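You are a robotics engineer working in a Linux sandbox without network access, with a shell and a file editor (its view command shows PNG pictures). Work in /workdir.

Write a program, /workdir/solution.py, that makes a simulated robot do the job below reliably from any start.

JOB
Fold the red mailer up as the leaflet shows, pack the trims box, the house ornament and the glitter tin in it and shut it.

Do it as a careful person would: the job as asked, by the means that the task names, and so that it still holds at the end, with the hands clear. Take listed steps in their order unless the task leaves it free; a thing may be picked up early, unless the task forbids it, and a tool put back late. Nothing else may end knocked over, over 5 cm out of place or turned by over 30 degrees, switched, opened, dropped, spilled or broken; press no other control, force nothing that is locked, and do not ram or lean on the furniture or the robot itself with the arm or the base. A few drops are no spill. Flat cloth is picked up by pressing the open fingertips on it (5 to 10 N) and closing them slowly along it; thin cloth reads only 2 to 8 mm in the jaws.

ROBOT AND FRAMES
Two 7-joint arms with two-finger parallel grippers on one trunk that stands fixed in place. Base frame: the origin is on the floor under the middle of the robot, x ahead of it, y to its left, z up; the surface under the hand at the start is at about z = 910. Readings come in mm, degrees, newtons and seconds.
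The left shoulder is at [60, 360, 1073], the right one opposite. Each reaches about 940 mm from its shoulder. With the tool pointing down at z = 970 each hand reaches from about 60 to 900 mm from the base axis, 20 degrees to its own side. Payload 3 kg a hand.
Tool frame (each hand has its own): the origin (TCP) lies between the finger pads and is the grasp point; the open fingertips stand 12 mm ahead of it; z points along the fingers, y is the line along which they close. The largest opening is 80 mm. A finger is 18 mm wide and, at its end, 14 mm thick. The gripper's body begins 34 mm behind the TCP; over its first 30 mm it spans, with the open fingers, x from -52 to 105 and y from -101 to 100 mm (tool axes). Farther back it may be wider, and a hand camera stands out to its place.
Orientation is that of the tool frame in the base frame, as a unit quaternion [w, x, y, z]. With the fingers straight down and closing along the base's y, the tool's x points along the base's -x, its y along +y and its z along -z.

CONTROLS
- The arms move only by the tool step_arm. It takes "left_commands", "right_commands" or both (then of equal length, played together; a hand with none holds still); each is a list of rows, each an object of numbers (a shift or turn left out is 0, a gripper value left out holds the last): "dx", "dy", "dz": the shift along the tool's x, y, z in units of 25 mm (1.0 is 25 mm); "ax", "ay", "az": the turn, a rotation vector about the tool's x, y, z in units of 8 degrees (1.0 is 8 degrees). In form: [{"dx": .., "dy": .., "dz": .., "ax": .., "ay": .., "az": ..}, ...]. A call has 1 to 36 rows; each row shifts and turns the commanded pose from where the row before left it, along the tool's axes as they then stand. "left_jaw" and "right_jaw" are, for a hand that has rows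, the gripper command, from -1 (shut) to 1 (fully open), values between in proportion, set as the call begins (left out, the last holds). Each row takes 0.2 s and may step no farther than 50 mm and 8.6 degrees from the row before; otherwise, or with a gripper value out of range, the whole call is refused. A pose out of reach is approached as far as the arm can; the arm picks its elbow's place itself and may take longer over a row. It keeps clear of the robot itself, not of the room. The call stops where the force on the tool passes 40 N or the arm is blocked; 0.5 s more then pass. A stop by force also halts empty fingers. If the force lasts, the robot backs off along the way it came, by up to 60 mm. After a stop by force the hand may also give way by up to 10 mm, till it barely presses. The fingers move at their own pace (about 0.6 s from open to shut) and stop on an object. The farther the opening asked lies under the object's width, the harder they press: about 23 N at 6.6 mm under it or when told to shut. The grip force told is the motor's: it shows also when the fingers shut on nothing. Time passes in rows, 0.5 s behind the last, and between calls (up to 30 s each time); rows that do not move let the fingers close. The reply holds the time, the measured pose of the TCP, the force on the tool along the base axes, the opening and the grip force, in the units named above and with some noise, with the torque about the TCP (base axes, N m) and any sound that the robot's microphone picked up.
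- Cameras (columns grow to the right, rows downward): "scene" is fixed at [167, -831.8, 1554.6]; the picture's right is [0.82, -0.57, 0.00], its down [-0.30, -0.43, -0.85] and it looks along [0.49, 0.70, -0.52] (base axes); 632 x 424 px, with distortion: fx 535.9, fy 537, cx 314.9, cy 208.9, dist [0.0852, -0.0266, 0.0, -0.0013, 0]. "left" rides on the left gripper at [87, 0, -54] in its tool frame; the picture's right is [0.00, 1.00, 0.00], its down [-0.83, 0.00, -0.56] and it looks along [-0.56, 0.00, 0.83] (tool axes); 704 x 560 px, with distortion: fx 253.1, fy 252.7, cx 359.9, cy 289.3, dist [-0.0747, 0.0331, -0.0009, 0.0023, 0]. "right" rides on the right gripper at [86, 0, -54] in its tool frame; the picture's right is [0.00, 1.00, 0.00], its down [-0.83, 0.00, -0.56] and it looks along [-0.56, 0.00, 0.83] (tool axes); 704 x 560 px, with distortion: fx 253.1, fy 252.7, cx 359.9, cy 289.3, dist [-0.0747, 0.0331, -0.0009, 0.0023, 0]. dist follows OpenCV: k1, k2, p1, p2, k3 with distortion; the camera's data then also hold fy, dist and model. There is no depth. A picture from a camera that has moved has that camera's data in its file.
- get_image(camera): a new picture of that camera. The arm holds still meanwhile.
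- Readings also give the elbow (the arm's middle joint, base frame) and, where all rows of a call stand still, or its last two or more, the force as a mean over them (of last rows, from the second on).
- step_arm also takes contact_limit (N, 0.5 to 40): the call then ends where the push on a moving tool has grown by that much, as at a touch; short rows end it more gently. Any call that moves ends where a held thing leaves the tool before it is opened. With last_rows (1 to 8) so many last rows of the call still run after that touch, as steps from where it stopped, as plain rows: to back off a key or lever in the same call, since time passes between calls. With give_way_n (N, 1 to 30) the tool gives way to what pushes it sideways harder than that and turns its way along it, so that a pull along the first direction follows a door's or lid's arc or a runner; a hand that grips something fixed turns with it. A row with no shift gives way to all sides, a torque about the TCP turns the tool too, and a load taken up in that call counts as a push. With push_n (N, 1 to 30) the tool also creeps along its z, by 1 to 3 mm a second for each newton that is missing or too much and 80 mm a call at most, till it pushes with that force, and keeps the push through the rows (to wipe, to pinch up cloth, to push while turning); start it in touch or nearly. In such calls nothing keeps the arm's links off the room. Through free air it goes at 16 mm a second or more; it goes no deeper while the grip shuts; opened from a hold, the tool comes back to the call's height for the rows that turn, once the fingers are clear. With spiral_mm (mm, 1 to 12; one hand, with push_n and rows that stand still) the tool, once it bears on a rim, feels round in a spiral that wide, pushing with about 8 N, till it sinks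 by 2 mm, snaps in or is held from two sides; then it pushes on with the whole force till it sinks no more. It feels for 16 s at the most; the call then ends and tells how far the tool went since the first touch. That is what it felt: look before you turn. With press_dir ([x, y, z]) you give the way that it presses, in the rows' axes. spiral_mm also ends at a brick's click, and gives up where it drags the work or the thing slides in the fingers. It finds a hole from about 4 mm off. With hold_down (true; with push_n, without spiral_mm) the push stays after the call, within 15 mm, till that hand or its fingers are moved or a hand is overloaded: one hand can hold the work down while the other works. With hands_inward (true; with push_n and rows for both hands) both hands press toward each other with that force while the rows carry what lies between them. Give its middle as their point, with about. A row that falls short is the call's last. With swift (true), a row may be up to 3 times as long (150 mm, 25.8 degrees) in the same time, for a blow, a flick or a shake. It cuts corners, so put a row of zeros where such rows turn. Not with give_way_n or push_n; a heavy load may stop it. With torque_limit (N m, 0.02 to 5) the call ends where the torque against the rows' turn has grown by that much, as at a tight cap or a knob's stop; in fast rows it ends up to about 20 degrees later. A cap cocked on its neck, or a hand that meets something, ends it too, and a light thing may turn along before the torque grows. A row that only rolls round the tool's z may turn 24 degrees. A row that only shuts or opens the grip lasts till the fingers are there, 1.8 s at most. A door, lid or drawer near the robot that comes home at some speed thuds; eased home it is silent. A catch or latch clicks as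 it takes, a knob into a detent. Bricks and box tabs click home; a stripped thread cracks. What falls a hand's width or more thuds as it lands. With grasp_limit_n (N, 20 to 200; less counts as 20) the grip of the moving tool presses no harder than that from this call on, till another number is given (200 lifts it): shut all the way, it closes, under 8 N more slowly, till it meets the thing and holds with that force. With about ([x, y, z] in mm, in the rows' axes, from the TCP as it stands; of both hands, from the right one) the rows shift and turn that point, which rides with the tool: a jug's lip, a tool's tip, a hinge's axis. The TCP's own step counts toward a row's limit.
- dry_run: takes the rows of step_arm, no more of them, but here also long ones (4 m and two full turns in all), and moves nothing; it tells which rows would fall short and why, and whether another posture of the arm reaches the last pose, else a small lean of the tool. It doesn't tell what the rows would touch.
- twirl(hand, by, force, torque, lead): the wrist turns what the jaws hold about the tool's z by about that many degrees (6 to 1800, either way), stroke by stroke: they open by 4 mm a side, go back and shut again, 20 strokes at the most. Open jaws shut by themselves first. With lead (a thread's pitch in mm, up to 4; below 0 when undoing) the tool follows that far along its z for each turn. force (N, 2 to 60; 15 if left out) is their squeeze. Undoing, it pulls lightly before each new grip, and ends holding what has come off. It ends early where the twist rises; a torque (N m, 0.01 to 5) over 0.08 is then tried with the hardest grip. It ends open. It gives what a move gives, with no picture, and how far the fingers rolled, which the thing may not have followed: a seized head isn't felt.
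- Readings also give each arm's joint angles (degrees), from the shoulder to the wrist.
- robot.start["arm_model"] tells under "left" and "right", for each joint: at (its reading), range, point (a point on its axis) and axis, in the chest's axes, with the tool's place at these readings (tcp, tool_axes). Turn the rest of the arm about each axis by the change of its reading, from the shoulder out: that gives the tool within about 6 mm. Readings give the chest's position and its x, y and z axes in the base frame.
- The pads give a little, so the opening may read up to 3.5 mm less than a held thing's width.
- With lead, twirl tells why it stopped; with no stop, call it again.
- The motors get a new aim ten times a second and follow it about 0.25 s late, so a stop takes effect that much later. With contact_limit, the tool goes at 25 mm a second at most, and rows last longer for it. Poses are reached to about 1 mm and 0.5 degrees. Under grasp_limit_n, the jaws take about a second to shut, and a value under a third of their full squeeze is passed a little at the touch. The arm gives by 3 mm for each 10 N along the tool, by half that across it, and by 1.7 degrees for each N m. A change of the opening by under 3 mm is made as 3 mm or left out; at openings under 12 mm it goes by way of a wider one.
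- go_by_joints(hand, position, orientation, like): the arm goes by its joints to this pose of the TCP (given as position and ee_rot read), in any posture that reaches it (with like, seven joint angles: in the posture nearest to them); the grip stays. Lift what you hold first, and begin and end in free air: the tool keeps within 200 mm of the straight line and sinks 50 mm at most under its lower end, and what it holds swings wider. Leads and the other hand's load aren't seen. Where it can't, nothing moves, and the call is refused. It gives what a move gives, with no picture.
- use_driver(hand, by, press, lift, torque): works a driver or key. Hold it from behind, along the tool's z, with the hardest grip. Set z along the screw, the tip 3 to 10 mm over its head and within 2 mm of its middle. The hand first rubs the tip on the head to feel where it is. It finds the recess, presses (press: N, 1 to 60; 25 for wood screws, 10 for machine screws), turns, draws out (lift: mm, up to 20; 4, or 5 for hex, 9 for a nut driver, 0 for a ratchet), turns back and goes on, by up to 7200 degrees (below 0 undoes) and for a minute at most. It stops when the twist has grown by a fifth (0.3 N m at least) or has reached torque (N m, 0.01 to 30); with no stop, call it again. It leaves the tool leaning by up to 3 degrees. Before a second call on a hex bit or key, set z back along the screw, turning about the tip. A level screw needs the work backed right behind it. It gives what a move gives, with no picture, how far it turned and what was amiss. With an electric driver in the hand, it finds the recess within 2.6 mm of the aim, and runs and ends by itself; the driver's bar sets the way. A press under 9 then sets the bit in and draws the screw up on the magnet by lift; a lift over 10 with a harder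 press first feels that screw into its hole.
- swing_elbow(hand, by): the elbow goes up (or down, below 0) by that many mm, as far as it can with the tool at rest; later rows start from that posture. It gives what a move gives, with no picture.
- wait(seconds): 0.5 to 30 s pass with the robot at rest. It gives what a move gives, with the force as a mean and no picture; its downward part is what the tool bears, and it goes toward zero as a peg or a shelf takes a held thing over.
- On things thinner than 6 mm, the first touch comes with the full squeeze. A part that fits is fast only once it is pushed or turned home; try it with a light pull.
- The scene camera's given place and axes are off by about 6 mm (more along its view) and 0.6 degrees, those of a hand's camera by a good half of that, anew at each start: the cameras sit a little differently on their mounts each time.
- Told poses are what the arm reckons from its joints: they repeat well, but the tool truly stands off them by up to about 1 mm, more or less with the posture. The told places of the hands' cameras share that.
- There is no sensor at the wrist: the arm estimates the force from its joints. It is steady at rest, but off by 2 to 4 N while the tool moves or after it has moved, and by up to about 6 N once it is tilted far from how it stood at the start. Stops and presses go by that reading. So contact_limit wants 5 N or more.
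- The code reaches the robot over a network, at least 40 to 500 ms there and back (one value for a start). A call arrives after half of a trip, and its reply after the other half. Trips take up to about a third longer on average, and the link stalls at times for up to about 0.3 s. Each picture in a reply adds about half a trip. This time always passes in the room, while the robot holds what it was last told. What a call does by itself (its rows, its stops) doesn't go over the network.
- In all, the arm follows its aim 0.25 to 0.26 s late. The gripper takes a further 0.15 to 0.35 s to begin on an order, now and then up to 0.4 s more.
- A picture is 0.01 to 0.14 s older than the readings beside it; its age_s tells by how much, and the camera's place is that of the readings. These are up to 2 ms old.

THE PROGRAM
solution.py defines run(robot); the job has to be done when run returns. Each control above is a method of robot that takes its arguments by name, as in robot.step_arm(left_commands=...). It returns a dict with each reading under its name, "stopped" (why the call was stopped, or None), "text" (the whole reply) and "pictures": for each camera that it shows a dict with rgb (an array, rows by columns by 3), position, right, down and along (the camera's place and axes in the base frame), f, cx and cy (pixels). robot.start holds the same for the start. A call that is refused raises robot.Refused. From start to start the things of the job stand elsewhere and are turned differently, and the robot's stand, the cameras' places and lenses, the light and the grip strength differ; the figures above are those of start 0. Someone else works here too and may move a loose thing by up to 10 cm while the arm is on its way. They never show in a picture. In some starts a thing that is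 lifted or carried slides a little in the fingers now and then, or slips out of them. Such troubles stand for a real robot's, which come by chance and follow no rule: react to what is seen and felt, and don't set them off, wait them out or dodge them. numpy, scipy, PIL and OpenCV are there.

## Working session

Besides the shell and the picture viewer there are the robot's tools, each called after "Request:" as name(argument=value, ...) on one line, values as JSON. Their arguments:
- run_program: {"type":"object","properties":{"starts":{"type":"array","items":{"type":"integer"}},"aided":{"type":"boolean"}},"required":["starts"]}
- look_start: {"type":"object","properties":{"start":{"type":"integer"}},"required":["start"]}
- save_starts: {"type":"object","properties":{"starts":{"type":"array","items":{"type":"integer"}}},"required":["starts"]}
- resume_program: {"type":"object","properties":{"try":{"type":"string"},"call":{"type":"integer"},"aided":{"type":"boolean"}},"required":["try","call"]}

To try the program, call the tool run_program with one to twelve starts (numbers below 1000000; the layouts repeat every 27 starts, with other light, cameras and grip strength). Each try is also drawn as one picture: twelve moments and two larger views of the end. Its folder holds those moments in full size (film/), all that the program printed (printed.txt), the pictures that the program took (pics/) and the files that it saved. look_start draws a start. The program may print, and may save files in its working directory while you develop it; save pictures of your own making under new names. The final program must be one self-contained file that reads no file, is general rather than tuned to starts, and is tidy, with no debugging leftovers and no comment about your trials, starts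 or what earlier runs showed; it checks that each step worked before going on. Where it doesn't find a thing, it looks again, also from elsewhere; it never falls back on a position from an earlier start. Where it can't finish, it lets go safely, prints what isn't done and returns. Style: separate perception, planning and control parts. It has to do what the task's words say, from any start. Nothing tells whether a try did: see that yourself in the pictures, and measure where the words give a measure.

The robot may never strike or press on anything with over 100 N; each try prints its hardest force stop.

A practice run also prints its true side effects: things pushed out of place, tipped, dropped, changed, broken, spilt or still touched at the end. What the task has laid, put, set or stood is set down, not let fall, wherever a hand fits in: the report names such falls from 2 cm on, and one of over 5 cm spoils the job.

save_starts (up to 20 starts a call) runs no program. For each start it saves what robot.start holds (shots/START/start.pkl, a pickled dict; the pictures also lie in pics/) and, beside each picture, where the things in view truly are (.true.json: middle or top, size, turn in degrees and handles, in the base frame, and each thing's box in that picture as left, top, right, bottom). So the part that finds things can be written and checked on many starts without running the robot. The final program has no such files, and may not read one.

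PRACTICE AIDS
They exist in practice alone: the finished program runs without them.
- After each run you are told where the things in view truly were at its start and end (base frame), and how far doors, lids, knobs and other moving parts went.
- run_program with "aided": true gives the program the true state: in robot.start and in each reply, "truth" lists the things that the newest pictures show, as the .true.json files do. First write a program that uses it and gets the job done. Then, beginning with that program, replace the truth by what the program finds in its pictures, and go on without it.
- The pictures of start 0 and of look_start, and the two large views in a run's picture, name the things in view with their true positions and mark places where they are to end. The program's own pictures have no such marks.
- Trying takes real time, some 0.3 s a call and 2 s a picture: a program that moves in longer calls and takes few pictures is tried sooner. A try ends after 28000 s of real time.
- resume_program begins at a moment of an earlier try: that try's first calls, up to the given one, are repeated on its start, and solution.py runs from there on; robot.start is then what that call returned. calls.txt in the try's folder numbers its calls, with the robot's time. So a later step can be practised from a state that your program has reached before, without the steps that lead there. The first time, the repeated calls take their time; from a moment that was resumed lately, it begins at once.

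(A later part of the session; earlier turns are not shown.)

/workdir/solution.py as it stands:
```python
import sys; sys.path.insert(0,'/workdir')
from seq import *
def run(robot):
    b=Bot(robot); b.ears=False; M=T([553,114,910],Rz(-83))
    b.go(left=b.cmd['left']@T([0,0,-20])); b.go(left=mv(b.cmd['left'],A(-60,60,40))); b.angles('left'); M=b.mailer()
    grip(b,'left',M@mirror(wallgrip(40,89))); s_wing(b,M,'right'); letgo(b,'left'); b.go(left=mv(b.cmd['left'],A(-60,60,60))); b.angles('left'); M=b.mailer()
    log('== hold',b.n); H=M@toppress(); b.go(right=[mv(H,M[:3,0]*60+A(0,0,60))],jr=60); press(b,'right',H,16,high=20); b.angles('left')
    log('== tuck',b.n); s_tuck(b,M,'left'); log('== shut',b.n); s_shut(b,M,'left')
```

```bash
cd /workdir; cat seq.py
```

```text
from lib import *
def arc(th,L,ov,push):
    """(out, up) of the pad's lower edge relative to the hinge for a panel of length L at angle th"""
    a=np.radians(th)
    if th<=90: return L*np.cos(a)+1.5*np.sin(a)-push, 1.5+L*np.sin(a)-1.5*np.cos(a)-ov
    return (L-ov)*np.cos(a)+1.5*np.sin(a), 1.5+(L-ov)*np.sin(a)-1.5*np.cos(a)
def front(th,ov=12,u=80,L=66.5,off=0):
    a=np.radians(th); b=np.interp(th,[15,60],[40,3]); c=np.radians(max(b,90-th) if th<90-b else 90-th)
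    c=np.radians(b if th<90-b else 90-th)
    e=A(u,-54.1-L*np.cos(a)-(1.5+off)*np.sin(a),1.5+L*np.sin(a)-(1.5+off)*np.cos(a))
    return at(e+ov*A(0,np.sin(c),-np.cos(c)),Rx(b)@lean(0,25),(9,40,12))
def back(th,ov,push,u=109):
    o,z=arc(th,158.5,ov,push); return at([u,54.1+o,z],lean(np.interp(th,[35,60],[-25,0]),np.interp(th,[35,60],[14,27]),-3),(9,-40,12))
HF=at([-58,25,3],lean(-90,-15),(-9,0,12))
def cage(b,M,N,k):
    """k=+1: right hand in the front corner, left in the rear one"""
    C=lambda s,g,z=.2:at([s*(157+g),-s*k*(63.3+g),z],lean(-90))
    path=interp(M,N,15,3)
    b.go(left=M@C(-1,8,60),right=M@C(1,8,60),jl=0,jr=0,sync=True); b.pic('left')
    b.go(left=[M@C(-1,8,8),M@C(-1,8)],right=[M@C(1,8,8),M@C(1,8)],step=10,say='down')
    b.go(left=M@C(-1,1.2),right=M@C(1,1.2),step=3,say='in'); b.angles()
    b.go(left=[P@C(-1,1.2) for P in path],right=[P@C(1,1.2) for P in path],say='slid'); b.angles()
    b.go(left=[N@C(-1,6,2),N@C(-1,6,100)],right=[N@C(1,6,2),N@C(1,6,100)]); b.angles('left')
def s_front(b,M):
    F=lambda t,**k:M@front(t,**k); V=M[:3,1]
    X=mv(F(0,ov=15,off=5),-V*30)
    b.go(left=up(M@HF,120),right=[up(X,100),X],jl=80,jr=80,say='above')
    k=press(b,'left',M@HF,25); b.pic('right')
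    b.go(right=F(0,ov=15,off=5),step=8,say='under'); b.angles()
    b.go(right=[F(t,ov=np.interp(t,[15,50],[15,12])) for t in np.r_[0:30:3]],say='27'); b.angles()
    b.go(right=[F(t,ov=np.interp(t,[15,50],[15,12])) for t in np.r_[30:141:5]],say='140'); b.angles()
    for t in np.r_[146:176:3]:
        b.go(right=[F(t)]*2,check=False,say=str(t)); b.angles()
        p=inv(M)@b.pose('right')@[9,40,12,1]; a=np.degrees(np.arctan2(p[2]-1.5,-(p[1]+54.1)))+1.5; log('est',a)
        if a>148 or b.force('right')[2]>20: break
    b.go(right=[F(t,off=3) for t in np.arange(t-5,70,-5)],say='back'); b.angles()
    b.go(right=mv(b.cmd['right'],A(0,0,80)+M[:3,0]*60))
    unpress(b,'left',k,80); b.pic('right'); b.angles()
def s_move(b,M,N):
    G=at([40,-59,48],lean(0,0,5),(0,0,0))
    b.go(left=at([480,330,1120],DOWN)); b.go(right=[up(M@G,70),M@G],jr=36,say='at wall')
    b.go(right=[b.cmd['right']]*4,jr=0,check=False,say='grip')
    b.go(right=N@G,step=10,turn=3,say='moved'); b.go(right=[b.cmd['right']]*3,jr=30,check=False); b.go(right=up(N@G,90)); b.pic('right'); b.angles()
def wallgrip(u,phi=81,deep=1.5,psi=0):
    t=np.radians(phi); s=32.5+deep
    return at([u,-54.1-s*np.cos(t),1.5+s*np.sin(t)],Rx(90-phi)@lean(psi),(0,0,0))
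def blank(roll,pitch,s=1): return about([239*s,0,0],Ry(roll*s))@about([0,-54.1,0],Rx(pitch))
def lidf(fold): return about([0,54.1,1.5],Rx(fold))
def wing(phi=0,lag=0,chi=5,v=183):
    c=np.radians(chi); return about([86.7,0,1.5],Ry(-phi))@about([0,v,1.5],Rx(-lag))@tool([113,v,1.5],[-np.cos(c),-np.sin(c),0],[0,1,0],(0,0,0))
HB=at([30,-12,3],lean(-90,2,0),(9,0,12))
def s_back(b,M):
    U=M[:3,0]; G=wallgrip(30); W=lambda roll,pitch,fold,*a:M@blank(roll,pitch)@lidf(fold)@mirror(wing(*a))
    out=lambda P,d:P@T([0,0,-d])
    b.go(right=[up(M@G,70),M@G],left=out(W(26,-11,0,0,-47,-10,165),70),jr=36,jl=80,say='at wall',sync=True)
    b.go(right=[M@G]*4,jr=0,check=False,say='grip')
    b.go(right=[M@blank(26*k,5*k)@G for k in np.linspace(.1,1,10)],say='roll'); b.pic('left'); b.angles()
    b.go(left=W(26,-11,0,0,-47,-10,165),step=10,say='astride'); b.angles()
    K=np.linspace(0,1,16)[1:]
    b.go(right=[M@blank(26-26*k,5+5*k)@G for k in K],left=[W(26-26*k,-11+43*k,10*k,10*k,-47+47*k,-10+15*k,165+18*k) for k in K],say='unroll'); b.angles()
    b.go(left=[b.cmd['left']]*4,jl=0,check=False,say='pinch'); b.angles()
    if b.s['left_gripper_width']<1.5: raise RuntimeError('no pinch')
    b.go(right=[b.cmd['right']]*3,jr=50,check=False); b.go(right=b.cmd['right']@T([0,0,-70])); b.angles()
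    H=lambda g:mv(M@HB,(M@blank(0,g)@[30,-3,3,1]-M@[30,-3,3,1])[:3])
    b.go(right=[up(H(32),60),up(H(32),2)],jr=60,say='at base')
    b.go(right=[up(H(32-32*k),1) for k in K],left=[W(0,32-32*k,10+46*k,10) for k in K],say='down'); b.angles()
    k=press(b,'right',M@HB,25,high=2); b.angles()
    b.go(left=[W(0,0,t,10) for t in np.arange(58,77,3)],say='76'); b.angles()
    b.go(left=[W(0,0,t,10) for t in np.arange(73,54,-3)],say='ease')
    s_back2(b,M,k)
out=lambda P,d:P@T([0,0,-d])
def s_back2(b,M,k):
    U=M[:3,0]; unpress(b,'right',k,90)
    R=lambda t:M@mirror(rod(t))
    b.go(right=up(M@HS,70)); k=press(b,'right',M@HS,25,jaw=60)
    b.go(left=R(55),step=12,jl=80,say='open'); b.angles()
    b.go(left=[R(t) for t in np.r_[58:143:4,143]],say='143'); b.angles()
    s_back3(b,M)
def rod(th,r=121):
    t=np.radians(th); R=Ry(-9)@Rx(min(th,90))@wing()[:3,:3]
    return at([116,54.1+r*np.cos(t)+1.5*np.sin(t),1.5+r*np.sin(t)-1.5*np.cos(t)],R,(-9,40,0))
HS=at([205,0,3],lean(0,15),(9,0,12))
def earf(e): return about([94.9,0,1.5],Ry(-e))
def fear(e,w=80): return about([0,-54.1,1.5],Rx(-w))@earf(e)@tool([130,-100,1.5],[0,1,0],[-1,0,0],(0,0,0))
def bear(e,w=68,a=36):
    c,s=np.cos(np.radians(a)),np.sin(np.radians(a)); return lidf(w)@earf(e)@tool([137,100,1.5],[-s,-c,0],[c,-s,0],(0,0,0))
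def s_ears(b,M,h):
    s=1 if h=='right' else -1; P=lambda X:M@mirror(X,s); go=lambda X,**o:b.go(**{h:X},**o); J=lambda w:{'j'+h[0]:w}
    for f,e0,e1,pre in((bear,0,118,A(55,0,0)),(fear,22,132,None)):
        X=out(f(e0),70) if pre is None else mv(f(e0),pre)
        go([P(mv(X,A(15,0,40))),P(X)],**J(40),sync=True); go(P(f(e0)),step=15,say='astride'); go([P(f(e0))]*4,**J(0),check=False,say='pinch')
        if b.s[h+'_gripper_width']<1.5: raise RuntimeError('no pinch')
        go([P(f(e)) for e in np.linspace(e0,e1,int((e1-e0)/6)+2)[1:]],say=str(e1)); b.angles()
        go([P(f(e)) for e in np.linspace(e1,e1*.58,8)]); go([b.cmd[h]]*3,**J(24),check=False); go(out(b.cmd[h],60)); b.angles('scene')
    go(mv(b.cmd[h],M[:3,0]*s*60+A(0,0,40)))
W0=50
def side(phi,w=W0):
    """upper fingertip behind the side panel whose end points phi degrees from the table"""
    lam=np.interp(phi,[0,55,130,180,200],[55,40,40,10,0]); R=lean(-90,np.interp(phi,[90,160],[0,18]),-lam); v=np.interp(phi,[90,160],[0,-6]); c,s=np.cos(np.radians(phi)),np.sin(np.radians(phi))
    if phi<=90: return at([98.3+122*c+1.5*s,0,1.5+122*s-1.5*c],R,(0,w/2+14,12))
    k=np.interp(phi,[90,180],[0,1]); d=np.interp(phi,[90,125,150,180,240],[52,48,35,31,45]); e=np.interp(phi+lam,[165,185],[14,0])
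    return at([98.3-4*k+d*c+1.5*s,v,69.4+d*s-1.5*c],R,(np.interp(phi,[90,130],[0,9]),w/2+e,12))
def s_raise(b,M,h,pivot,G):
    """holder (other hand) already grips at base-frame pose G"""
    s=1 if h=='right' else -1; o='left' if s>0 else 'right'; P=lambda X:M@mirror(X,s); go=lambda X,**k:b.go(**{h:X},**k); J=lambda w,h=h:{'j'+h[0]:w}
    roll=lambda r:about([-pivot,0,0],Ry(-r)); R0=np.degrees(np.arcsin(140/(pivot+220))); H=lambda r:M@about([-pivot*s,0,0],Ry(-r*s))@inv(M)@G
    def F(r,t,gap=0):
        X=side(r+t); c,sn=np.cos(np.radians(t)),np.sin(np.radians(t)); p=(roll(r)@[98.3+122*c+1.5*sn,0,1.5+122*sn-1.5*c-gap,1])[:3]
        return at(p,X[:3,:3],(0,W0/2+14,12))
    go(P(mv(F(R0,0,30),A(60,0,20))),**J(W0),sync=True)
    b.go(**{o:[H(R0*k) for k in np.linspace(.1,1,10)]},say='roll'); b.angles(h)
    go(P(F(R0,0,30)),step=15,say='under')
    K=np.linspace(0,1,16)[1:]
    b.go(**{o:[H(R0-R0*k) for k in K],h:[P(F(R0-R0*k,65*k*k*.3+65*k*.7,30*(1-k))) for k in K]},say='unroll'); b.angles()
def s_lock(b,M,h):
    s=1 if h=='right' else -1; P=lambda X:M@mirror(X,s); go=lambda X,**k:b.go(**{h:X},**k); J=lambda w,h=h:{'j'+h[0]:w}; wd=lambda:b.s[h+'_gripper_width']
    go([P(side(t)) for t in np.r_[164:237:4]],say='236'); b.angles()
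    X=lambda w,z=49:P(at([100.5-w/2,-2,z],lean(-90,18),(0,0,0)))
    for w in(38,26): go([X(w)]*3,**J(w),check=False); b.angles()
    go([X(14)]*3,**J(18),check=False); b.angles()
    for i in range(8):
        go([X(11)]*4,**J(7.5),check=False,say='pinch'); b.angles()
        if wd()<9.7: break
        go([X(11)]*2,**J(wd()+5),check=False)
    z=42
    while z>28:
        go([X(11,z)]*3,check=False,say='press'); b.angles(); f=b.force(h)[2]
        if f>22: break
        z-=min(6,(27-f)/2.2)
    go([X(11,43)]*3,check=False,say='ease'); b.angles()
def grip(b,h,G):
    b.go(**{h:[up(G,70),G],'j'+h[0]:36},sync=True); b.go(**{h:[G]*4,'j'+h[0]:0},check=False,say='grip')
    if b.s[h+'_gripper_width']<1.5: raise RuntimeError('no grip')
def letgo(b,h,d=60,w=30):
    b.go(**{h:[b.cmd[h]]*3,'j'+h[0]:w},check=False); b.go(**{h:b.cmd[h]@T([0,0,-d])})
def prop(t,w=None):
    """left hand: front finger under the left panel at t degrees, rear finger behind the wing (back wall at w)"""
    a=np.radians(t); r,z=99.8+122*np.cos(a),1.5+122*np.sin(a); v=131 if w is None else min(131,55.6+(z-1.5)/np.tan(np.radians(w)))
    return at([-r,v-40,z],lean(180,np.interp(t,[32,70],[50,28])),(-9,0,12))
def s_sides(b,M):
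    L=lambda X:M@mirror(X); U=M[:3,0]
    G=M@wallgrip(50,79); unpress(b,'left',d=100); grip(b,'right',G); s_raise(b,M,'left',239,G)
    b.go(left=[L(side(t)) for t in np.r_[68:90:4,90]],say='90'); b.angles(); b.go(left=[L(side(t)) for t in np.r_[86:36:-6]]); b.go(left=[mv(b.cmd['left'],-U*60),mv(b.cmd['left'],-U*60+A(0,0,100))]); b.angles()
    letgo(b,'right'); b.go(right=mv(b.cmd['right'],U*150+A(0,0,40))); b.angles('right'); M=b.mailer()
    G=L(wallgrip(45,79)); grip(b,'left',G); s_raise(b,M,'right',100,G)
    b.go(left=M@about([0,-54.1,1.5],Rx(-11))@inv(M)@G,step=3,say='upright')
    b.go(right=[M@side(t) for t in np.r_[68:160:4,160]],say='160'); b.angles()
    letgo(b,'left'); b.go(left=[mv(b.cmd['left'],-U*60+A(0,0,50)),M@mv(prop(28),A(-50,-40,80)),M@mv(prop(28),A(-40,0,15)),M@prop(28)],jl=80); b.angles('left')
    b.go(left=[M@prop(t) for t in np.r_[32:83:5]],say='prop'); b.angles()
    b.go(left=[M@prop(82,w) for w in np.r_[60:94:3]],say='lid'); b.angles()
    s_lock(b,M,'right'); b.go(right=[b.cmd['right']]*3,jr=0,check=False); b.go(left=mv(b.cmd['left'],-U*150+A(0,0,20))); b.angles('right'); M=b.mailer()
    b.go(left=[L(mv(side(32),A(70,0,60))),L(mv(side(32),A(50,0,10))),L(side(32))],jl=W0,say='under'); b.angles('left')
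    b.go(left=[L(side(t)) for t in np.r_[36:160:4,160]],say='160'); b.angles()
    letgo(b,'right'); b.go(right=mv(b.cmd['right'],U*150+A(0,0,60)))
    s_lock(b,M,'left'); letgo(b,'left',120); b.angles('left')
def crease(th,r=59,u=30):
    t=np.radians(th); return at([u,54.1+r*np.cos(t)+1.5*np.sin(t),1.5+r*np.sin(t)-1.5*np.cos(t)],lean(90,8),(-9,0,12))
def s_back3(b,M):
    U=M[:3,0]; R=lambda t:M@mirror(rod(t))
    unpress(b,'right',d=120)
    b.go(right=[M@up(crease(125),100),M@crease(122)],jr=0,say='over',sync=True); b.angles('right')
    b.go(right=[M@crease(t) for t in np.r_[126:151:3]],say='150'); b.angles()
    for t in np.r_[153:170:2.5]:
        b.go(right=[M@crease(t)]*2,say=str(t),check=False); b.angles()
        p=inv(M)@b.pose('right')@[-9,0,12,1]; a=np.degrees(np.arctan2(p[2]-1.5,p[1]-54.1))+1.5; log('est',a)
        if a>148.5 or b.force('right')[2]>20: break
    b.go(right=[M@crease(t) for t in np.r_[t-4:122:-4]]+[M@up(crease(125),60),M@mv(crease(125),A(200,0,100))]); b.angles()
    b.go(left=[R(t) for t in np.arange(140,73,-6)],say='back'); b.angles()
    b.go(left=mv(b.cmd['left'],-U*70),sync=True); b.angles('right')
def hold(b,M,h):
    H=M@mirror(HS,1 if h=='right' else -1); b.go(**{h:up(H,150)}); return press(b,h,H,25,jaw=60)
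def bear2(e,w=83,lead=0):
    a=np.radians(np.interp(e,[0,20,45],[42,39,30])); c,s=np.cos(a),np.sin(a)
    return lidf(w)@earf(e)@about([133,0,1.5],Ry(-lead))@tool([135,98,1.5],[-s,-c,0],[c,-s,0],(0,0,0))
def s_ears(b,M,h,w=83):
    s=1 if h=='right' else -1; P=lambda X:M@mirror(X,s); go=lambda X,**o:b.go(**{h:X},**o); J=lambda w:{'j'+h[0]:w}
    X=mv(bear2(-6),A(55,0,0))
    go([P(mv(X,A(15,0,40))),P(X)],**J(40),sync=True); go(P(bear2(-6)),step=15,say='astride'); go([P(bear2(-6))]*4,**J(6.5),check=False,say='fork'); b.angles()
    for e0,e1 in((-6,30),(30,60),(60,88)):
        go([P(bear2(e,lead=np.interp(e,[-6,10],[0,8]))) for e in np.linspace(e0,e1,7)[1:]],say=str(e1)); b.angles()
    X=bear2(88,lead=4); go([P(mv(X,A(-4,0,0)))]*3,**J(20),check=False); b.angles()
    go(P(mv(X,A(-38,0,0))),step=5,say='push'); b.angles()
    go([P(out(mv(X,A(-48,-4,0)),14)),P(out(mv(X,A(-50,-4,0)),60))],step=8); b.angles(h)
    e0=22; f=lambda e:fear(e,w); X=out(f(e0),70)
    go([P(mv(X,A(15,0,40))),P(X)],**J(60),sync=True); go(P(f(e0)),step=15,say='astride'); go([P(f(e0))]*4,**J(0),check=False,say='pinch'); b.angles()
    if b.s[h+'_gripper_width']<1.5: raise RuntimeError('no pinch')
    go([P(f(e)) for e in np.linspace(e0,130,22)[1:]],say='130'); b.angles()
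    go([P(f(e)) for e in np.linspace(130,74,9)]); go([b.cmd[h]]*3,**J(24),check=False); go(out(b.cmd[h],60)); b.angles(h)
    go(mv(b.cmd[h],M[:3,0]*s*60+A(0,0,40)))
def endgrip(phi=84): return about([0,-54.1,1.5],Rx(90-phi))@at([72,-54.1,55],lean(0,24),(0,0,0))
def s_ears(b,M,h,w=83):
    s=1 if h=='right' else -1; o='left' if s>0 else 'right'; P=lambda X:M@mirror(X,s); go=lambda X,**o:b.go(**{h:X},**o); J=lambda w:{'j'+h[0]:w}
    grip(b,o,M@mirror(endgrip(),-s)); b.angles(o)
    w=b.tr['red mailer back wall']['now']; B=lambda e,w:bear(e,w,38); X=B(32,w); E=(lidf(w)@earf(32))[:3,:3]; S=lambda a,al,n:P(mv(bear(32,w,a),E@[al,0,n]))
    go([up(S(25,65,8),50),S(25,50,8)],**J(80),sync=True); go([S(25,17,8),S(25,15,-6),S(38,0,-6)],step=10,say='astride'); b.angles(h); go([P(X)]*4,**J(0),check=False,say='pinch'); b.angles()
    if b.s[h+'_gripper_width']<1.5: raise RuntimeError('no pinch')
    go([P(B(e,np.interp(e,[32,50],[w,80]))) for e in np.linspace(32,90,11)[1:]],say='90'); b.angles()
    go([P(mv(B(90,80),A(-4,0,0)))]*3,**J(14),check=False); b.angles(); X=bear(90,80,27)
    go([P(mv(X,A(-8,0,0))),P(mv(X,A(-36,0,0)))],step=5,say='push'); b.angles()
    go([P(mv(X,A(*d))) for d in((-28,-9,0),(-14,-15,1),(4,-17,2),(14,-17,4),(14,-30,50))],step=8); b.angles(h)
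    e0=22; f=lambda e:fear(e,84); X=out(f(e0),70)
    go([P(mv(out(X,20),A(45,0,0))),P(X)],**J(60),sync=True); go(P(f(e0)),step=15,say='astride'); go([P(f(e0))]*4,**J(5.5),check=False,say='fork'); b.angles()
    go([P(f(e)) for e in np.linspace(e0,122,20)[1:]],say='122'); b.angles()
    go([P(f(122)@T([0,7,0]))]*2,**J(14),check=False); go([P(f(122)@T([0,13,0]))]*2,say='more'); b.angles()
    go([P(f(e)) for e in np.linspace(122,76,8)]); go([b.cmd[h]]*3,**J(24),check=False); go(out(b.cmd[h],60)); b.angles(h)
    go(mv(b.cmd[h],M[:3,0]*s*60+A(0,0,40))); letgo(b,o)
def lidtop(w,u=45): return at([u,54.1+218*np.cos(np.radians(w))+1.5,218],lean(0,15),(0,-40,0))
def s_sides(b,M):
    L=lambda X:M@mirror(X); U=M[:3,0]
    G=L(wallgrip(45,84)); grip(b,'left',G); s_raise(b,M,'right',239,G)
    b.go(right=[M@side(t) for t in np.r_[68:90:4,90]],say='90'); b.angles(); b.go(right=[M@side(t) for t in np.r_[86:36:-6]]); b.go(right=[mv(b.cmd['right'],U*60),mv(b.cmd['right'],U*60+A(0,0,100))]); b.angles()
    letgo(b,'left'); b.go(left=mv(b.cmd['left'],-U*150+A(0,0,40))); b.angles('left'); log('== wrap',b.n); M=b.mailer()
    G=M@wallgrip(45,84); grip(b,'right',G); s_raise(b,M,'left',100,G)
    b.go(left=[L(side(t)) for t in np.r_[68:160:4,160]],say='160'); b.angles()
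    b.go(right=M@about([0,-54.1,1.5],Rx(-6.5))@inv(M)@G,step=3,say='upright'); b.angles()
    letgo(b,'right',w=20); b.angles('right'); log('== lid',b.n)
    b.go(right=[M@mv(lidtop(83),A(30,-90,50)),M@up(lidtop(72),45),M@lidtop(72)],jr=80,say='behind'); b.angles('right')
    b.go(right=M@lidtop(90.5),step=8,say='lid'); b.angles('right'); b.angles('scene')
    s_lock(b,M,'left'); b.angles('right')
def lidtop(v,u=45): return at([u,v,200],lean(0,10),(0,-40,12))
def s_wrap(b,M,h):
    s=1 if h=='right' else -1; P=lambda X:M@mirror(X,s); go=lambda X,**k:b.go(**{h:X},**k); J=lambda w,h=h:{'j'+h[0]:w}
    go([P(side(t)) for t in np.r_[164:237:4]],say='236'); b.angles()
    X=lambda w,z=49:P(at([100.5-w/2,-2,z],lean(-90,18),(0,0,0)))
    for w in(38,28): go([X(w)]*3,**J(w),check=False); b.angles()
def s_lock(b,M,h):
    s=1 if h=='right' else -1; P=lambda X:M@mirror(X,s); go=lambda X,**k:b.go(**{h:X},**k); J=lambda w,h=h:{'j'+h[0]:w}; wd=lambda:b.s[h+'_gripper_width']
    X=lambda w,z=49:P(at([100.5-w/2,-2,z],lean(-90,18),(0,0,0)))
    go([X(14)]*3,**J(18),check=False); b.angles()
    for i in range(5):
        go([X(11)]*4,**J(7.5),check=False,say='pinch'); b.angles()
        if wd()<9.7: break
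        go([X(11)]*2,**J(wd()+5),check=False)
    z=42
    while z>28:
        go([X(11,z)]*3,check=False,say='press'); b.angles(); f=b.force(h)[2]
        if f>22: break
        z-=min(6,(27-f)/2.2)
    go([X(11,43)]*3,check=False,say='ease'); b.angles()
def s_side1(b,M):
    L=lambda X:M@mirror(X); U=M[:3,0]
    G=M@wallgrip(45,84); grip(b,'right',G); s_raise(b,M,'left',239,G)
    b.go(right=M@about([0,-54.1,1.5],Rx(-6))@inv(M)@G,step=3,say='upright'); b.angles()
    b.go(left=[L(side(t)) for t in np.r_[68:160:4,160]],say='160'); b.angles()
    letgo(b,'right',w=20); b.go(right=M@mv(lidtop(40),A(50,-40,70)),jr=80); b.angles('right'); s_wrap(b,M,'left'); log('== lid',b.n)
    b.go(right=[M@up(lidtop(180),55),M@lidtop(180)],jr=80,say='behind'); b.angles('right')
    b.go(right=M@lidtop(54),step=10,say='lid'); b.angles('right'); b.angles('scene')
    s_lock(b,M,'left'); b.angles('right')
    letgo(b,'left'); b.go(right=[M@lidtop(75),M@up(lidtop(75),55)]); b.angles('right')
def lidtop(w,u=35): return at([u,55.6+206/np.tan(np.radians(w)),207],lean(-90,28),(9,0,12))
def s_side1(b,M,h):
    s=1 if h=='right' else -1; o='left' if s>0 else 'right'; P=lambda X:M@mirror(X,s); Q=lambda X:M@mirror(X,-s); U=M[:3,0]*s; oth=lambda X,**k:b.go(**{o:X},**k)
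    G=Q(wallgrip(45,84)); grip(b,o,G); s_raise(b,M,h,239,G)
    oth(M@about([0,-54.1,1.5],Rx(-6))@inv(M)@G,step=3,say='upright'); b.angles()
    b.go(**{h:[P(side(t)) for t in np.r_[68:160:4,160]]},say='160'); b.angles()
    letgo(b,o,w=20); oth([mv(b.cmd[o],-U*40+A(0,0,170)),Q(mv(lidtop(90),A(30,-40,70)))],**{'j'+o[0]:0}); b.angles(o); s_wrap(b,M,h); log('== lid',b.n)
    w=b.tr['red mailer back wall']['now']-8
    oth([Q(up(lidtop(w),50)),Q(lidtop(w))],say='behind'); b.angles(o)
    oth(Q(lidtop(90.5)),step=10,say='lid'); b.angles(o); b.angles('scene')
    s_lock(b,M,h); b.angles(o)
    letgo(b,h); oth([Q(lidtop(86)),Q(up(lidtop(86),55))]); b.angles(o)
def s_lock(b,M,h):
    s=1 if h=='right' else -1; P=lambda X:M@mirror(X,s); go=lambda X,**k:b.go(**{h:X},**k); J=lambda w,h=h:{'j'+h[0]:w}; wd=lambda:b.s[h+'_gripper_width']
    X=lambda w,z=46:P(at([100.5-w/2,-3,z],lean(-90,9),(0,0,0)))
    go([X(14)]*3,**J(18),check=False); b.angles()
    for i in range(8):
        if i: go([X(11)]*2,**J(wd()+5),check=False)
        go([X(11)]*4,**J(7.5),check=False,say='pinch'); b.angles()
        if wd()<9.7: break
    z=39
    while z>24:
        go([X(11,z)]*3,check=False,say='press'); b.angles(); f=b.force(h)[2]
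        if f>22: break
        z-=min(5,(27-f)/2.2)
    go([X(11,41)]*3,check=False,say='ease'); b.angles()
def s_side1(b,M,h):
    s=1 if h=='right' else -1; o='left' if s>0 else 'right'; P=lambda X:M@mirror(X,s); Q=lambda X:M@mirror(X,-s); U=M[:3,0]*s; oth=lambda X,**k:b.go(**{o:X},**k)
    G=Q(wallgrip(45,84)); grip(b,o,G); s_raise(b,M,h,239,G)
    oth(M@about([0,-54.1,1.5],Rx(-6))@inv(M)@G,step=3,say='upright'); b.angles()
    b.go(**{h:[P(side(t)) for t in np.r_[68:152:4,152]]},say='152'); b.angles()
    letgo(b,o,w=20); oth([mv(b.cmd[o],-U*40+A(0,0,170)),Q(mv(lidtop(90),A(30,-40,70)))],**{'j'+o[0]:0}); b.angles(o); log('== lid',b.n)
    w=b.tr['red mailer back wall']['now']-8
    oth([Q(up(lidtop(w),50)),Q(lidtop(w))],say='behind'); b.angles(o)
    oth(Q(lidtop(91)),step=10,say='lid'); b.angles(o); b.angles('scene')
    b.go(**{h:[P(side(t)) for t in (156,160)]}); s_wrap(b,M,h); s_lock(b,M,h); b.angles(o)
    letgo(b,h); oth([Q(lidtop(86)),Q(up(lidtop(86),55))]); b.angles(o)
def s_lock(b,M,h):
    s=1 if h=='right' else -1; P=lambda X:M@mirror(X,s); go=lambda X,**k:b.go(**{h:X},**k); J=lambda w,h=h:{'j'+h[0]:w}; wd=lambda:b.s[h+'_gripper_width']
    X=lambda w,z=46:P(at([100.5-w/2,-3,z],lean(-90,9),(0,0,0)))
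    go([X(14)]*3,**J(18),check=False); b.angles()
    for i in range(10):
        if i: go([X(11)]*2,**J(wd()+5),check=False)
        go([X(11)]*4,**J(7.5),check=False,say='pinch'); b.angles()
        if wd()<11: break
    for k in range(4):
        go([X(11,42)]*2,**J(14),check=False); go([X(11,42)]*4,**J(8.6),check=False,say='light'); b.angles()
        if wd()>9.9: continue
        z=34
        for i in range(8):
            go([X(11,z)]*3,check=False,say='press'); b.angles(); f=b.force(h)[2]
            if 'click' in b.s['text']: break
            z-=np.clip((31-f)/2.,-2,6)
        done='click' in b.s['text']
        go([X(11,41)]*3,check=False,say='ease'); b.angles()
        if done or 'click' in b.s['text']: return
    raise RuntimeError('no click')
def repress(e,back,w=87,r=28):
    c,s=np.cos(np.radians(e)),np.sin(np.radians(e))
    if back: return at((lidf(w)@earf(e)@[94.9+r,54.1+49,0,1])[:3],lean(-90,37,-10),(-9,54,12))
    return at((about([0,-54.1,1.5],Rx(-w))@earf(e)@[94.9+r+4,-54.1-45,0,1])[:3],lean(-90,-3,-15),(9,54,12))
def repress(e,back,w=87,r=28):
    if back: return at((lidf(w)@earf(e)@[94.9+r,54.1+49,0,1])[:3],lean(-90,np.interp(e,[100,150],[37,42]),-10),(-9,54,12))
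    return at((about([0,-54.1,1.5],Rx(-w))@earf(e)@[94.9+r+4,-54.1-45,0,1])[:3],lean(-90,-3,-15),(9,54,12))
def s_side2(b,M,h):
    s=1 if h=='right' else -1; o='left' if s>0 else 'right'; P=lambda X:M@mirror(X,s); Q=lambda X:M@mirror(X,-s); U=M[:3,0]*s; oth=lambda X,**k:b.go(**{o:X},**k); go=lambda X,**k:b.go(**{h:X},**k); J=lambda w,h=h:{'j'+h[0]:w}
    G=Q(wallgrip(58,87.5)); grip(b,o,G); b.angles(o)
    for back in(1,0):
        X=mv(repress(70,back),A(18,0,0))
        go([P(mv(X,A(25,-15*back,45))),P(X)],**J(80),sync=True); b.angles(h)
        go([P(repress(e,back)) for e in np.r_[62:163:5]],say='162'); b.angles()
        go([P(repress(e,back)) for e in np.r_[155:60:-8]]+[P(X),P(mv(X,A(25,-15*back,45)))]); b.angles(h)
    log('== raise',b.n); s_raise(b,M,h,100,G)
    go([P(side(t)) for t in np.r_[68:152:4,152]],say='152'); b.angles()
    letgo(b,o,w=20); oth(mv(b.cmd[o],-U*120+A(0,0,40)))
    go([P(side(t)) for t in (156,160)]); s_wrap(b,M,h); s_lock(b,M,h); letgo(b,h); b.angles(h)
def side(phi,w=W0):
    lam=np.interp(phi,[0,55,130,180,200],[55,40,40,10,0]); R=lean(-90,np.interp(phi,[70,110],[0,18]),-lam); v=np.interp(phi,[65,100,150,200],[0,-18,-18,-7]); c,s=np.cos(np.radians(phi)),np.sin(np.radians(phi))
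    if phi<=90: return at([98.3+122*c+1.5*s,v,1.5+122*s-1.5*c],R,(np.interp(phi,[70,90],[0,9]),w/2+14,12))
    k=np.interp(phi,[90,180],[0,1]); d=np.interp(phi,[90,125,150,180,240],[52,48,35,31,45]); e=np.interp(phi+lam,[165,185],[14,0])
    return at([98.3-4*k+d*c+1.5*s,v,69.4+d*s-1.5*c],R,(9,w/2+e,12))
def s_lock(b,M,h):
    s=1 if h=='right' else -1; P=lambda X:M@mirror(X,s); go=lambda X,**k:b.go(**{h:X},**k); J=lambda w,h=h:{'j'+h[0]:w}; wd=lambda:b.s[h+'_gripper_width']
    X=lambda w,z=46:P(at([100.5-w/2,-3,z],lean(-90,9),(0,0,0)))
    go([X(14)]*3,**J(18),check=False); b.angles()
    for i in range(10):
        if i: go([X(11)]*2,**J(wd()+5),check=False)
        go([X(11)]*4,**J(7.5),check=False,say='pinch'); b.angles()
        if wd()<10.5: break
    for k in range(5):
        go([X(11,42)]*2,**J(14),check=False); go([X(11,42)]*4,**J(8.6),check=False,say='light'); b.angles()
        if wd()>9.9: continue
        z=34; done=False
        for i in range(8):
            go([X(11,z)]*3,check=False,say='press'); b.angles(); f=b.force(h)[2]
            if done and f>27: break
            done|='click' in b.s['text']
            z-=np.clip((30-f)/2.,-2,6)
        go([X(11,41)]*3,check=False,say='ease'); b.angles()
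        if done or 'click' in b.s['text']: return
    raise RuntimeError('no click')
def s_pack(b,M,name,slot,h='right'):
    t=b.tr[name]; c=A(*t['centre'][:2],910); W=t['size'][0]
    psi=185 if 'tin' in name else (t['yaw']+90-120)%180+120
    I=T(c,Rz(psi+90)); G=at([0,0,8],lean(-90,7)); go=lambda X,**k:b.go(**{h:X},**k); J=lambda w:{'j'+h[0]:w}
    near=lambda X,z:mv(X,A(-.35*z*(c[0]>740),0,z))
    go([near(I@G,110),near(I@G,40)],**J(76),sync=True); b.pic(h); go([up(I@G,20),I@G],step=10); go([I@G]*4,**J(0),check=False,say='grip')
    go([up(I@G,10),near(I@G,110)],step=20,say='lift')
    N=about([29*slot,0,3],Ry(-20*slot))@T([(29+W/2)*slot,0,3.5]) if slot else T([0,0,20.5])
    X=M@N@G; U=M[:3,0]*slot
    go([mv(X,A(0,0,110)-U*12)]); b.pic(h); go([mv(X,A(0,0,12)-U*8),up(X,2),X],step=12,say='down')
    go([X,X,mv(X,-U*1.5),mv(X,-U*1.5)],**J(W+6),check=False); go([mv(X,A(0,0,25)-U*6),mv(X,A(0,0,110)-U*12)],step=15); b.angles(h)
    log(name,[(inv(b.mailer())@[*x['centre'],1],x['yaw'],x['tilt']) for x in b.last if x['name']==name])
def lidframe(l=0,w=89): return lidf(w)@about([0,122.1,1.5],Rx(l))
def poke(p,n,R,y=(40,54)):
    """fingertip (tool y range) resting on a surface point p with outward normal n"""
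    C=np.array([(x,k,12) for x in(-9,9) for k in y]); c=C.mean(0); d=-((C-c)@R.T@n).min()
    return at(p+n*d,R,c)
def wingpush(e):
    F=lidframe(np.interp(e,[0,15,60,110,170],[0,4,2,-3,-9]),np.interp(e,[60,120],[89.5,87.5]))@about([86.7,0,1.5],Ry(-e))
    return poke((F@[86.7+np.interp(e,[0,90],[42,36]),122.1+56,0,1])[:3],-F[:3,2],lean(-90,np.interp(e,[0,140],[0,40]),-18))
def s_wing(b,M,h):
    s=1 if h=='right' else -1; P=lambda X:M@mirror(X,s); go=lambda X,**k:b.go(**{h:X},**k); J=lambda w:{'j'+h[0]:w}
    X=mv(wingpush(0),A(0,12,0))
    go([P(mv(X,A(50,-50,60))),P(mv(X,A(45,0,20))),P(X)],**J(80),sync=True); b.angles(h)
    go([P(wingpush(e)) for e in np.r_[0:100:6]]); b.angles()
    go([P(wingpush(e)) for e in np.r_[102:175:4]],say='174'); b.angles()
    go([P(wingpush(e)) for e in np.r_[168:70:-8]]+[P(mv(wingpush(72),A(30,-20,20)))]); b.angles(h)
def toppress(t=14): return tool([96.5,0,70.9],[-np.cos(np.radians(t)),0,-np.sin(np.radians(t))],[0,0,1],(-9,0,12))
def tuckframe(l,t,w=89): return lidframe(l,w)@about([0,226,1.5],Rx(t))
def tuckgrip(l,t,lead=0,u=35): return tuckframe(l,t)@about([0,270,1.5],Rx(lead))@tool([u,270,1.5],[0,-1,0],[1,0,0],(0,0,0))
def straddle(l,t,d1=42,d2=42,u=20):
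    """rear fingertip on the lid, front fingertip on the tuck flap"""
    a=(lidframe(l)@[u,226-d1,0,1])[:3]; c=(tuckframe(l,t)@[u,226+d2,0,1])[:3]; w=np.linalg.norm(c-a); y=(c-a)/w
    return at((a+c)/2,np.c_[[1,0,0],y,np.cross([1,0,0],y)]),w
def lidpush(l,d,tilt,w=80,u=20): return at((lidframe(l)@[u,226-d,0,1])[:3],Rx(tilt)@lean(0),(0,-w/2,12))
def s_tuck(b,M,h):
    s=1 if h=='right' else -1; P=lambda X:M@mirror(X,s); go=lambda X,**k:b.go(**{h:X},**k); J=lambda w:{'j'+h[0]:w}
    X=tuckgrip(0,0,15)
    go([P(mv(out(X,50),A(30,-40,10))),P(out(X,50))],**J(50),sync=True); b.angles(h); go(P(X),step=15); go([P(tuckgrip(0,6,9))]*4,**J(5.5),check=False,say='fork'); b.angles()
    go([P(tuckgrip(-9*t/94,t,np.interp(t,[6,30],[9,0]))) for t in np.linspace(6,94,19)[1:]],say='94'); b.angles()
    go([P(tuckgrip(-9*(t-45)/49,t)) for t in np.linspace(94,45,9)[1:]]); go([b.cmd[h]]*3,**J(30),check=False); go(out(b.cmd[h],45)); b.angles(h)
def s_shut(b,M,h):
    s=1 if h=='right' else -1; P=lambda X:M@mirror(X,s); go=lambda X,**k:b.go(**{h:X},**k); J=lambda w:{'j'+h[0]:w}
    L=lambda l:lidpush(l,np.interp(l,[0,50],[7,14]),np.interp(l,[0,30,50],[-8,-8,-20]))
    go([P(mv(L(-6),A(0,-30,70))),P(up(L(-6),60)),P(L(-6))],**J(80),sync=True); b.angles(h)
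    for l0 in(0,17,34): go([P(L(l)) for l in np.linspace(l0,l0+16,6)],say=str(l0+16)); b.angles()
    go(P(lidpush(50,44,-22)),step=10); b.angles()
    for t in(52,72,90,103,112):
        X,w=straddle(50,t,44,35); go([P(X)]*3,**J(w),say='tuck %d'%t,check=False); b.angles()
    for l0 in(50,58): go([P(straddle(l,112,44,35)[0]) for l in np.r_[l0+2:l0+9:2]],say=str(l0+8)); b.angles()
    b.pic(h); a=np.degrees(np.arcsin(X[1,2]))+16
    go([P(lidpush(66,44,a-10,w+14))]*2,**J(w+14),check=False); b.angles()
    go([P(lidpush(l,44,np.interp(l,[66,82],[a-10,-5]),w+14)) for l in np.r_[68:95:2]],say='shut'); b.angles()
    go([b.cmd[h]]*20,check=False); b.angles(); go(up(b.cmd[h],90),step=10); b.angles(h)
```

```bash
cd /workdir; ls runs/075_start2/*.pkl | tail -5; python3 mock.py /workdir/runs/075_start2/st070.pkl 2>&1 | tail -40; cat last.sh; cat mock.py; cat geo.py
```

```text
runs/075_start2/st082.pkl
runs/075_start2/st083.pkl
runs/075_start2/st085.pkl
runs/075_start2/st087.pkl
runs/075_start2/st090.pkl
ok 38 calls
d=$(ls -d /workdir/runs/* | sort -V | tail -1); echo $d; tail -n ${2:-200} $d/log.txt | cut -c1-${1:-200}; tail -4 $d/printed.txt | cut -c1-300
"""kinematic stand-in: python3 mock.py [state.pkl]  (state saved by Bot.save)"""
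import sys,os,pickle,runpy,glob
sys.path.insert(0,'/workdir')
from geo import *
class Mock:
    class Refused(Exception): pass
    def __init__(s,st):
        s.start=st; s.st=dict(st); s.q={h:np.array(st[h+'_joint angles'],float) for h in ARM}; s.P={h:T(st[h+'_position'],q2R(st[h+'_ee_rot'])) for h in ARM}; s.n=0
    def dry_run(s,**k): return {'text':'every row is in reach'}
    def get_image(s,camera): return {'pictures':{camera:None},'truth':s.start.get('truth')}
    def wait(s,**k): return s.st
    def step_arm(s,**k):
        s.n+=1; st=s.st=dict(s.st); st.update(text='click',stopped=None)
        for h in ARM:
            bad=[]; m=999
            for i,r in enumerate(k.get(h+'_commands',[])):
                g=lambda n:r.get(n,0)
                s.P[h]=s.P[h]@T(A(g('dx'),g('dy'),g('dz'))*25,Rot.from_rotvec(np.radians(A(g('ax'),g('ay'),g('az'))*8)).as_matrix())
                s.q[h],ok=ARM[h].ik(s.P[h],s.q[h],it=9); m=min(m,ARM[h].margin(s.q[h]))
                if not ok: bad.append(i)
            if bad or m<5: print('call',s.n,h,'BAD rows' if bad else 'tight',bad[:4],s.q[h].round(),s.P[h][:3,3])
            st[h+'_position']=s.P[h][:3,3]; x=Rot.from_matrix(s.P[h][:3,:3]).as_quat(); st[h+'_ee_rot']=[x[3],*x[:3]]; st[h+'_joint angles']=s.q[h]
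            if h+'_jaw' in k: st[h+'_gripper_width']=max(2.8,(k[h+'_jaw']+1)*40)
        return st
f=sys.argv[1] if len(sys.argv)>1 else max(glob.glob('/workdir/runs/*/first.pkl'),key=os.path.getmtime)
os.chdir('/tmp'); m=Mock(pickle.load(open(f,'rb'))); runpy.run_path('/workdir/solution.py')['run'](m); print('ok',m.n,'calls')
"""dev only: blank model, hand model, arm kinematics"""
import numpy as np, pickle, cv2
from scipy.spatial import ConvexHull
from lib import *
def mir(P): return [(-u,v) for u,v in P]
def flip(P): return [(u,-v) for u,v in P]
EAR=[(94.9,56),(143,56),(143,104.5),(118,118.5),(94.9,120)]
WING=[(86.7,125),(105,130),(122,141),(135,154),(144,168),(144,200),(89,220),(86.7,220)]
PAN={'base':(None,None,None,[(-98.3,-54.1),(98.3,-54.1),(98.3,54.1),(-98.3,54.1)]),
 'fw':('base',(0,-54.1),(-1,0),[(-94.9,-54.1),(94.9,-54.1),(94.9,-120.6),(-94.9,-120.6)]),
 'bw':('base',(0,54.1),(1,0),[(-94.9,54.1),(94.9,54.1),(94.9,122.1),(-94.9,122.1)]),
 'l':('bw',(0,122.1),(1,0),[(-86.7,122.1),(86.7,122.1),(86.7,226),(-86.7,226)]),
 'tf':('l',(0,226),(1,0),[(-82,226),(82,226),(82,270),(76,281),(65,287),(-65,287),(-76,281),(-82,270)])}
for s,n in ((1,'r'),(-1,'l')):
    f=(lambda P:P) if s>0 else mir
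    PAN[n+'fe']=('fw',(s*94.9,0),(0,-s),f(flip(EAR))); PAN[n+'be']=('bw',(s*94.9,0),(0,-s),f(EAR))
    PAN[n+'lw']=('l',(s*86.7,0),(0,-s),f(WING))
    PAN[n+'ow']=('base',(s*98.3,0),(0,-s),f([(98.3,-54.3),(166.2,-54.3),(166.2,54.3),(98.3,54.3)]))
    PAN[n+'wt']=(n+'ow',(s*166.2,0),(0,-s),f([(166.2,-51),(173.1,-51),(173.1,51),(166.2,51)]))
    PAN[n+'iw']=(n+'wt',(s*173.1,0),(0,-s),f([(173.1,-50.5),(239,-47),(239,47),(173.1,50.5)]))
def frames(ang):
    F={'base':np.eye(4)}
    for n,(p,h,ax,_) in PAN.items():
        if p: 
            c=A(h[0],h[1],1.5); R=rot([ax[0],ax[1],0],ang.get(n,0)); F[n]=F[p]@T(c-R@c,R)
    return F
def _samp(P,d=3.):
    P=np.array(P,float); o=[]
    for a,b in zip(P,np.roll(P,-1,0)):
        n=int(np.linalg.norm(b-a)/2)+1; o+=[a+(b-a)*k/n for k in range(n)]
    g=np.stack(np.meshgrid(np.arange(P[:,0].min(),P[:,0].max(),d),np.arange(P[:,1].min(),P[:,1].max(),d)),-1).reshape(-1,2)
    g=[x for x in g if cv2.pointPolygonTest(P.astype(np.float32),tuple(map(float,x)),False)>0]
    Q=np.array(o+g); return np.c_[Q,np.full(len(Q),1.5),np.ones(len(Q))].T
SAMP={n:_samp(v[3]) for n,v in PAN.items()}
def boxp(x,y,z): return [(a,b,c) for a in x for b in y for c in z]
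def cyl(r,z,c=(0,0)): return [(c[0]+r*np.cos(a),c[1]+r*np.sin(a),k) for a in np.arange(0,6.28,.5236) for k in z]
def hull(P): 
    P=np.array(P,float); return P,np.unique(ConvexHull(P).equations.round(5),axis=0)
FIX={'body':hull(boxp((-19,19),(-101,101),(-34,))+boxp((-26,26),(-98,98),(-100,))+boxp((-32,32),(-25,25),(-95,-105))),
 'cam':hull([(x,y,z) for x,z in((78,-61),(96,-48),(110,-69),(91,-83)) for y in(-14,14)]),
 'rod':hull([(x,y,z) for x,z in((30,-90),(30,-102),(82,-66),(86,-78)) for y in(-6,6)]),
 'box':hull(boxp((-52,-28),(-17,17),(-45,-82))),
 'l7':hull(cyl(45,(-105,-165))),'pilot':hull(boxp((-34,34),(-90,90),(-105,-150)))}
from functools import lru_cache
@lru_cache(None)
def hand(w):
    H=dict(FIX)
    for s,n in((1,'f+'),(-1,'f-')):
        H[n]=hull(boxp((-9,9),(s*w/2,s*(w/2+14)),(12,-8))); H[n+'b']=hull(boxp((-9,9),(s*w/2,s*(w/2+14)),(-8,))+boxp((-10.5,10.5),(s*(w/2+2),s*(w/2+26)),(-34,)))
    return H
def clear(M,w,ang,skip=(),table=True):
    """M: tool pose in mailer frame; returns {(part,panel):distance} for close pairs"""
    F=frames(ang); Mi=inv(M); out={}
    for n,S in SAMP.items():
        Q=(Mi@F[n]@S)
        for h,(P,E) in hand(w).items():
            d=(E@Q).max(0).min()-1.5
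            if (h,n) not in skip and not (h[0]=='f' and ('f',n) in skip): out[(h,n)]=d
    if table:
        for h,(P,E) in hand(w).items():
            if ('f','table') in skip and h[0]=='f': continue
            out[(h,'table')]=(P@M[2,:3]).min()+M[2,3]
    return out
def worst(c,k=3,lim=15): return ' '.join(f'{a}/{b}:{d:.0f}' for (a,b),d in sorted(c.items(),key=lambda x:x[1])[:k] if d<lim)
def handhand(Ma,wa,Mb,wb):
    best=1e9
    for X,wx,Y,wy in((Ma,wa,Mb,wb),(Mb,wb,Ma,wa)):
        Q=inv(Y)@X@cloud(wx)
        for h,(P,E) in hand(wy).items(): best=min(best,(E@Q).max(0).min())
    return best
@lru_cache(None)
def cloud(w):
    o=[]
    for h,(P,E) in hand(w).items():
        for i in range(len(P)):
            for j in range(i):
                for t in np.linspace(0,1,5): o.append(P[i]*t+P[j]*(1-t))
    o=np.unique(np.round(np.array(o)/3)*3,axis=0); return np.c_[o,np.ones(len(o))].T
_st=pickle.load(open('/workdir/shots/2/start.pkl','rb'))
class Arm:
    def __init__(s,h,st=_st):
        m=st['arm_model'][h]; s.h=h; s.q0=np.array(m['at']); s.rng=np.array(m['range']); c=np.array(st['chest position'])
        s.p=np.array(m['point'])+c; s.a=np.array(m['axis']); s.a/=np.linalg.norm(s.a,axis=1)[:,None]
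        U,_,V=np.linalg.svd(np.array(m['tool_axes']).T); s.M=T(np.array(m['tcp'])+c,U@V)
        s.K=[np.array([[0,-a[2],a[1]],[a[2],0,-a[0]],[-a[1],a[0],0]]) for a in s.a]
    def fk(s,q):
        R=np.eye(3); t=np.zeros(3); P=[];Ax=[]
        for i,d in enumerate(np.radians(q-s.q0)):
            P.append(R@s.p[i]+t); Ax.append(R@s.a[i]); K=s.K[i]; r=np.eye(3)+np.sin(d)*K+(1-np.cos(d))*K@K
            t=t+R@(s.p[i]-r@s.p[i]); R=R@r
        return T(t,R)@s.M,np.array(P),np.array(Ax)
    def ik(s,M,q=None,pref=None,it=60):
        q=(s.q0 if q is None else q).copy(); mid=s.rng.mean(1) 
        for k in range(it):
            C,P,Ax=s.fk(q); e=np.r_[(M[:3,3]-C[:3,3])/300,Rot.from_matrix(M[:3,:3]@C[:3,:3].T).as_rotvec()]
            n=np.linalg.norm(e)
            if n<1e-3 and k>it//3: break
            J=np.r_[np.cross(Ax,C[:3,3]-P).T/300,Ax.T]; Ji=J.T@np.linalg.inv(J@J.T+1e-3*np.eye(6))
            g=np.radians((np.clip(q,s.rng[:,0]+25,s.rng[:,1]-25)-q))*.5; g[2]+=-np.radians(q[2])*.05
            dq=Ji@(e*min(1,.4/n))+(np.eye(7)-Ji@J)@g*(k<it*.7)
            q=np.clip(q+np.degrees(dq),s.rng[:,0],s.rng[:,1])
        return q,n<5e-3
    def margin(s,q): return np.minimum(q-s.rng[:,0],s.rng[:,1]-q).min()
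    def solve(s,M,q=None):
        best=None
        for q7 in ([None] if q is not None else [-150,-45,60]):
            q0=q if q is not None else np.r_[s.q0[:6],q7]
            x,ok=s.ik(M,q0)
            if ok and(best is None or s.margin(x)>s.margin(best)): best=x
        return best
ARM={h:Arm(h) for h in('left','right')}
def lean(psi,a=0,b=0):
    """hand pointing down, camera towards azimuth psi, then the hand's top leans a deg towards the camera side and b deg towards tool +y"""
    c,s=np.cos(np.radians(psi)),np.sin(np.radians(psi))
    return np.array([[c,s,0],[s,-c,0],[0,0,-1]])@Ry(-a)@Rx(b)
def at(p,R,pt=(0,0,12)): return T(np.array(p,float)-R@np.array(pt,float),R)
def draw(ang,hands,views=((0,90),(-90,0),(0,0),(-50,30)),out='view/a.png',s=1.0):
    F=frames(ang); ims=[]
    for az,el in views:
        V=Rx(-(90-el))@Rz(-az); im=np.full((420,520,3),255,np.uint8)
        pr=lambda P:((np.array(P)-[0,30,70])@V.T)[:,:2]*[s,-s]+[260,210]
        for n,v in PAN.items():
            P=np.array([F[n]@[u,w,1.5,1] for u,w in v[3]])[:,:3]; cv2.polylines(im,[pr(P).astype(int)],True,(0,0,200),1)
        for M,w in hands:
            for h,(P,E) in hand(w).items(): cv2.polylines(im,[cv2.convexHull(pr(P@M[:3,:3].T+M[:3,3]).astype(np.int32))],True,(90,60,0),1)
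        ims.append(im)
    from mont import mont; mont(ims,out,2)
if __name__=='__main__':
    for h in ARM: print(ARM[h].fk(np.array(_st[h+'_joint angles']))[0][:3,3],_st[h+'_position'])
    print(lean(180).round(2), lean(180,20).round(2), lean(180,0,20).round(2))
    print(ARM['right'].solve(at([620,-50,915],lean(270))))
    draw(dict(fw=80,bw=80,rfe=70,rbe=60,low=50,lwt=30,liw=30,rlw=40,tf=30),[(at([120,20,30],lean(0,30)),20)])
```

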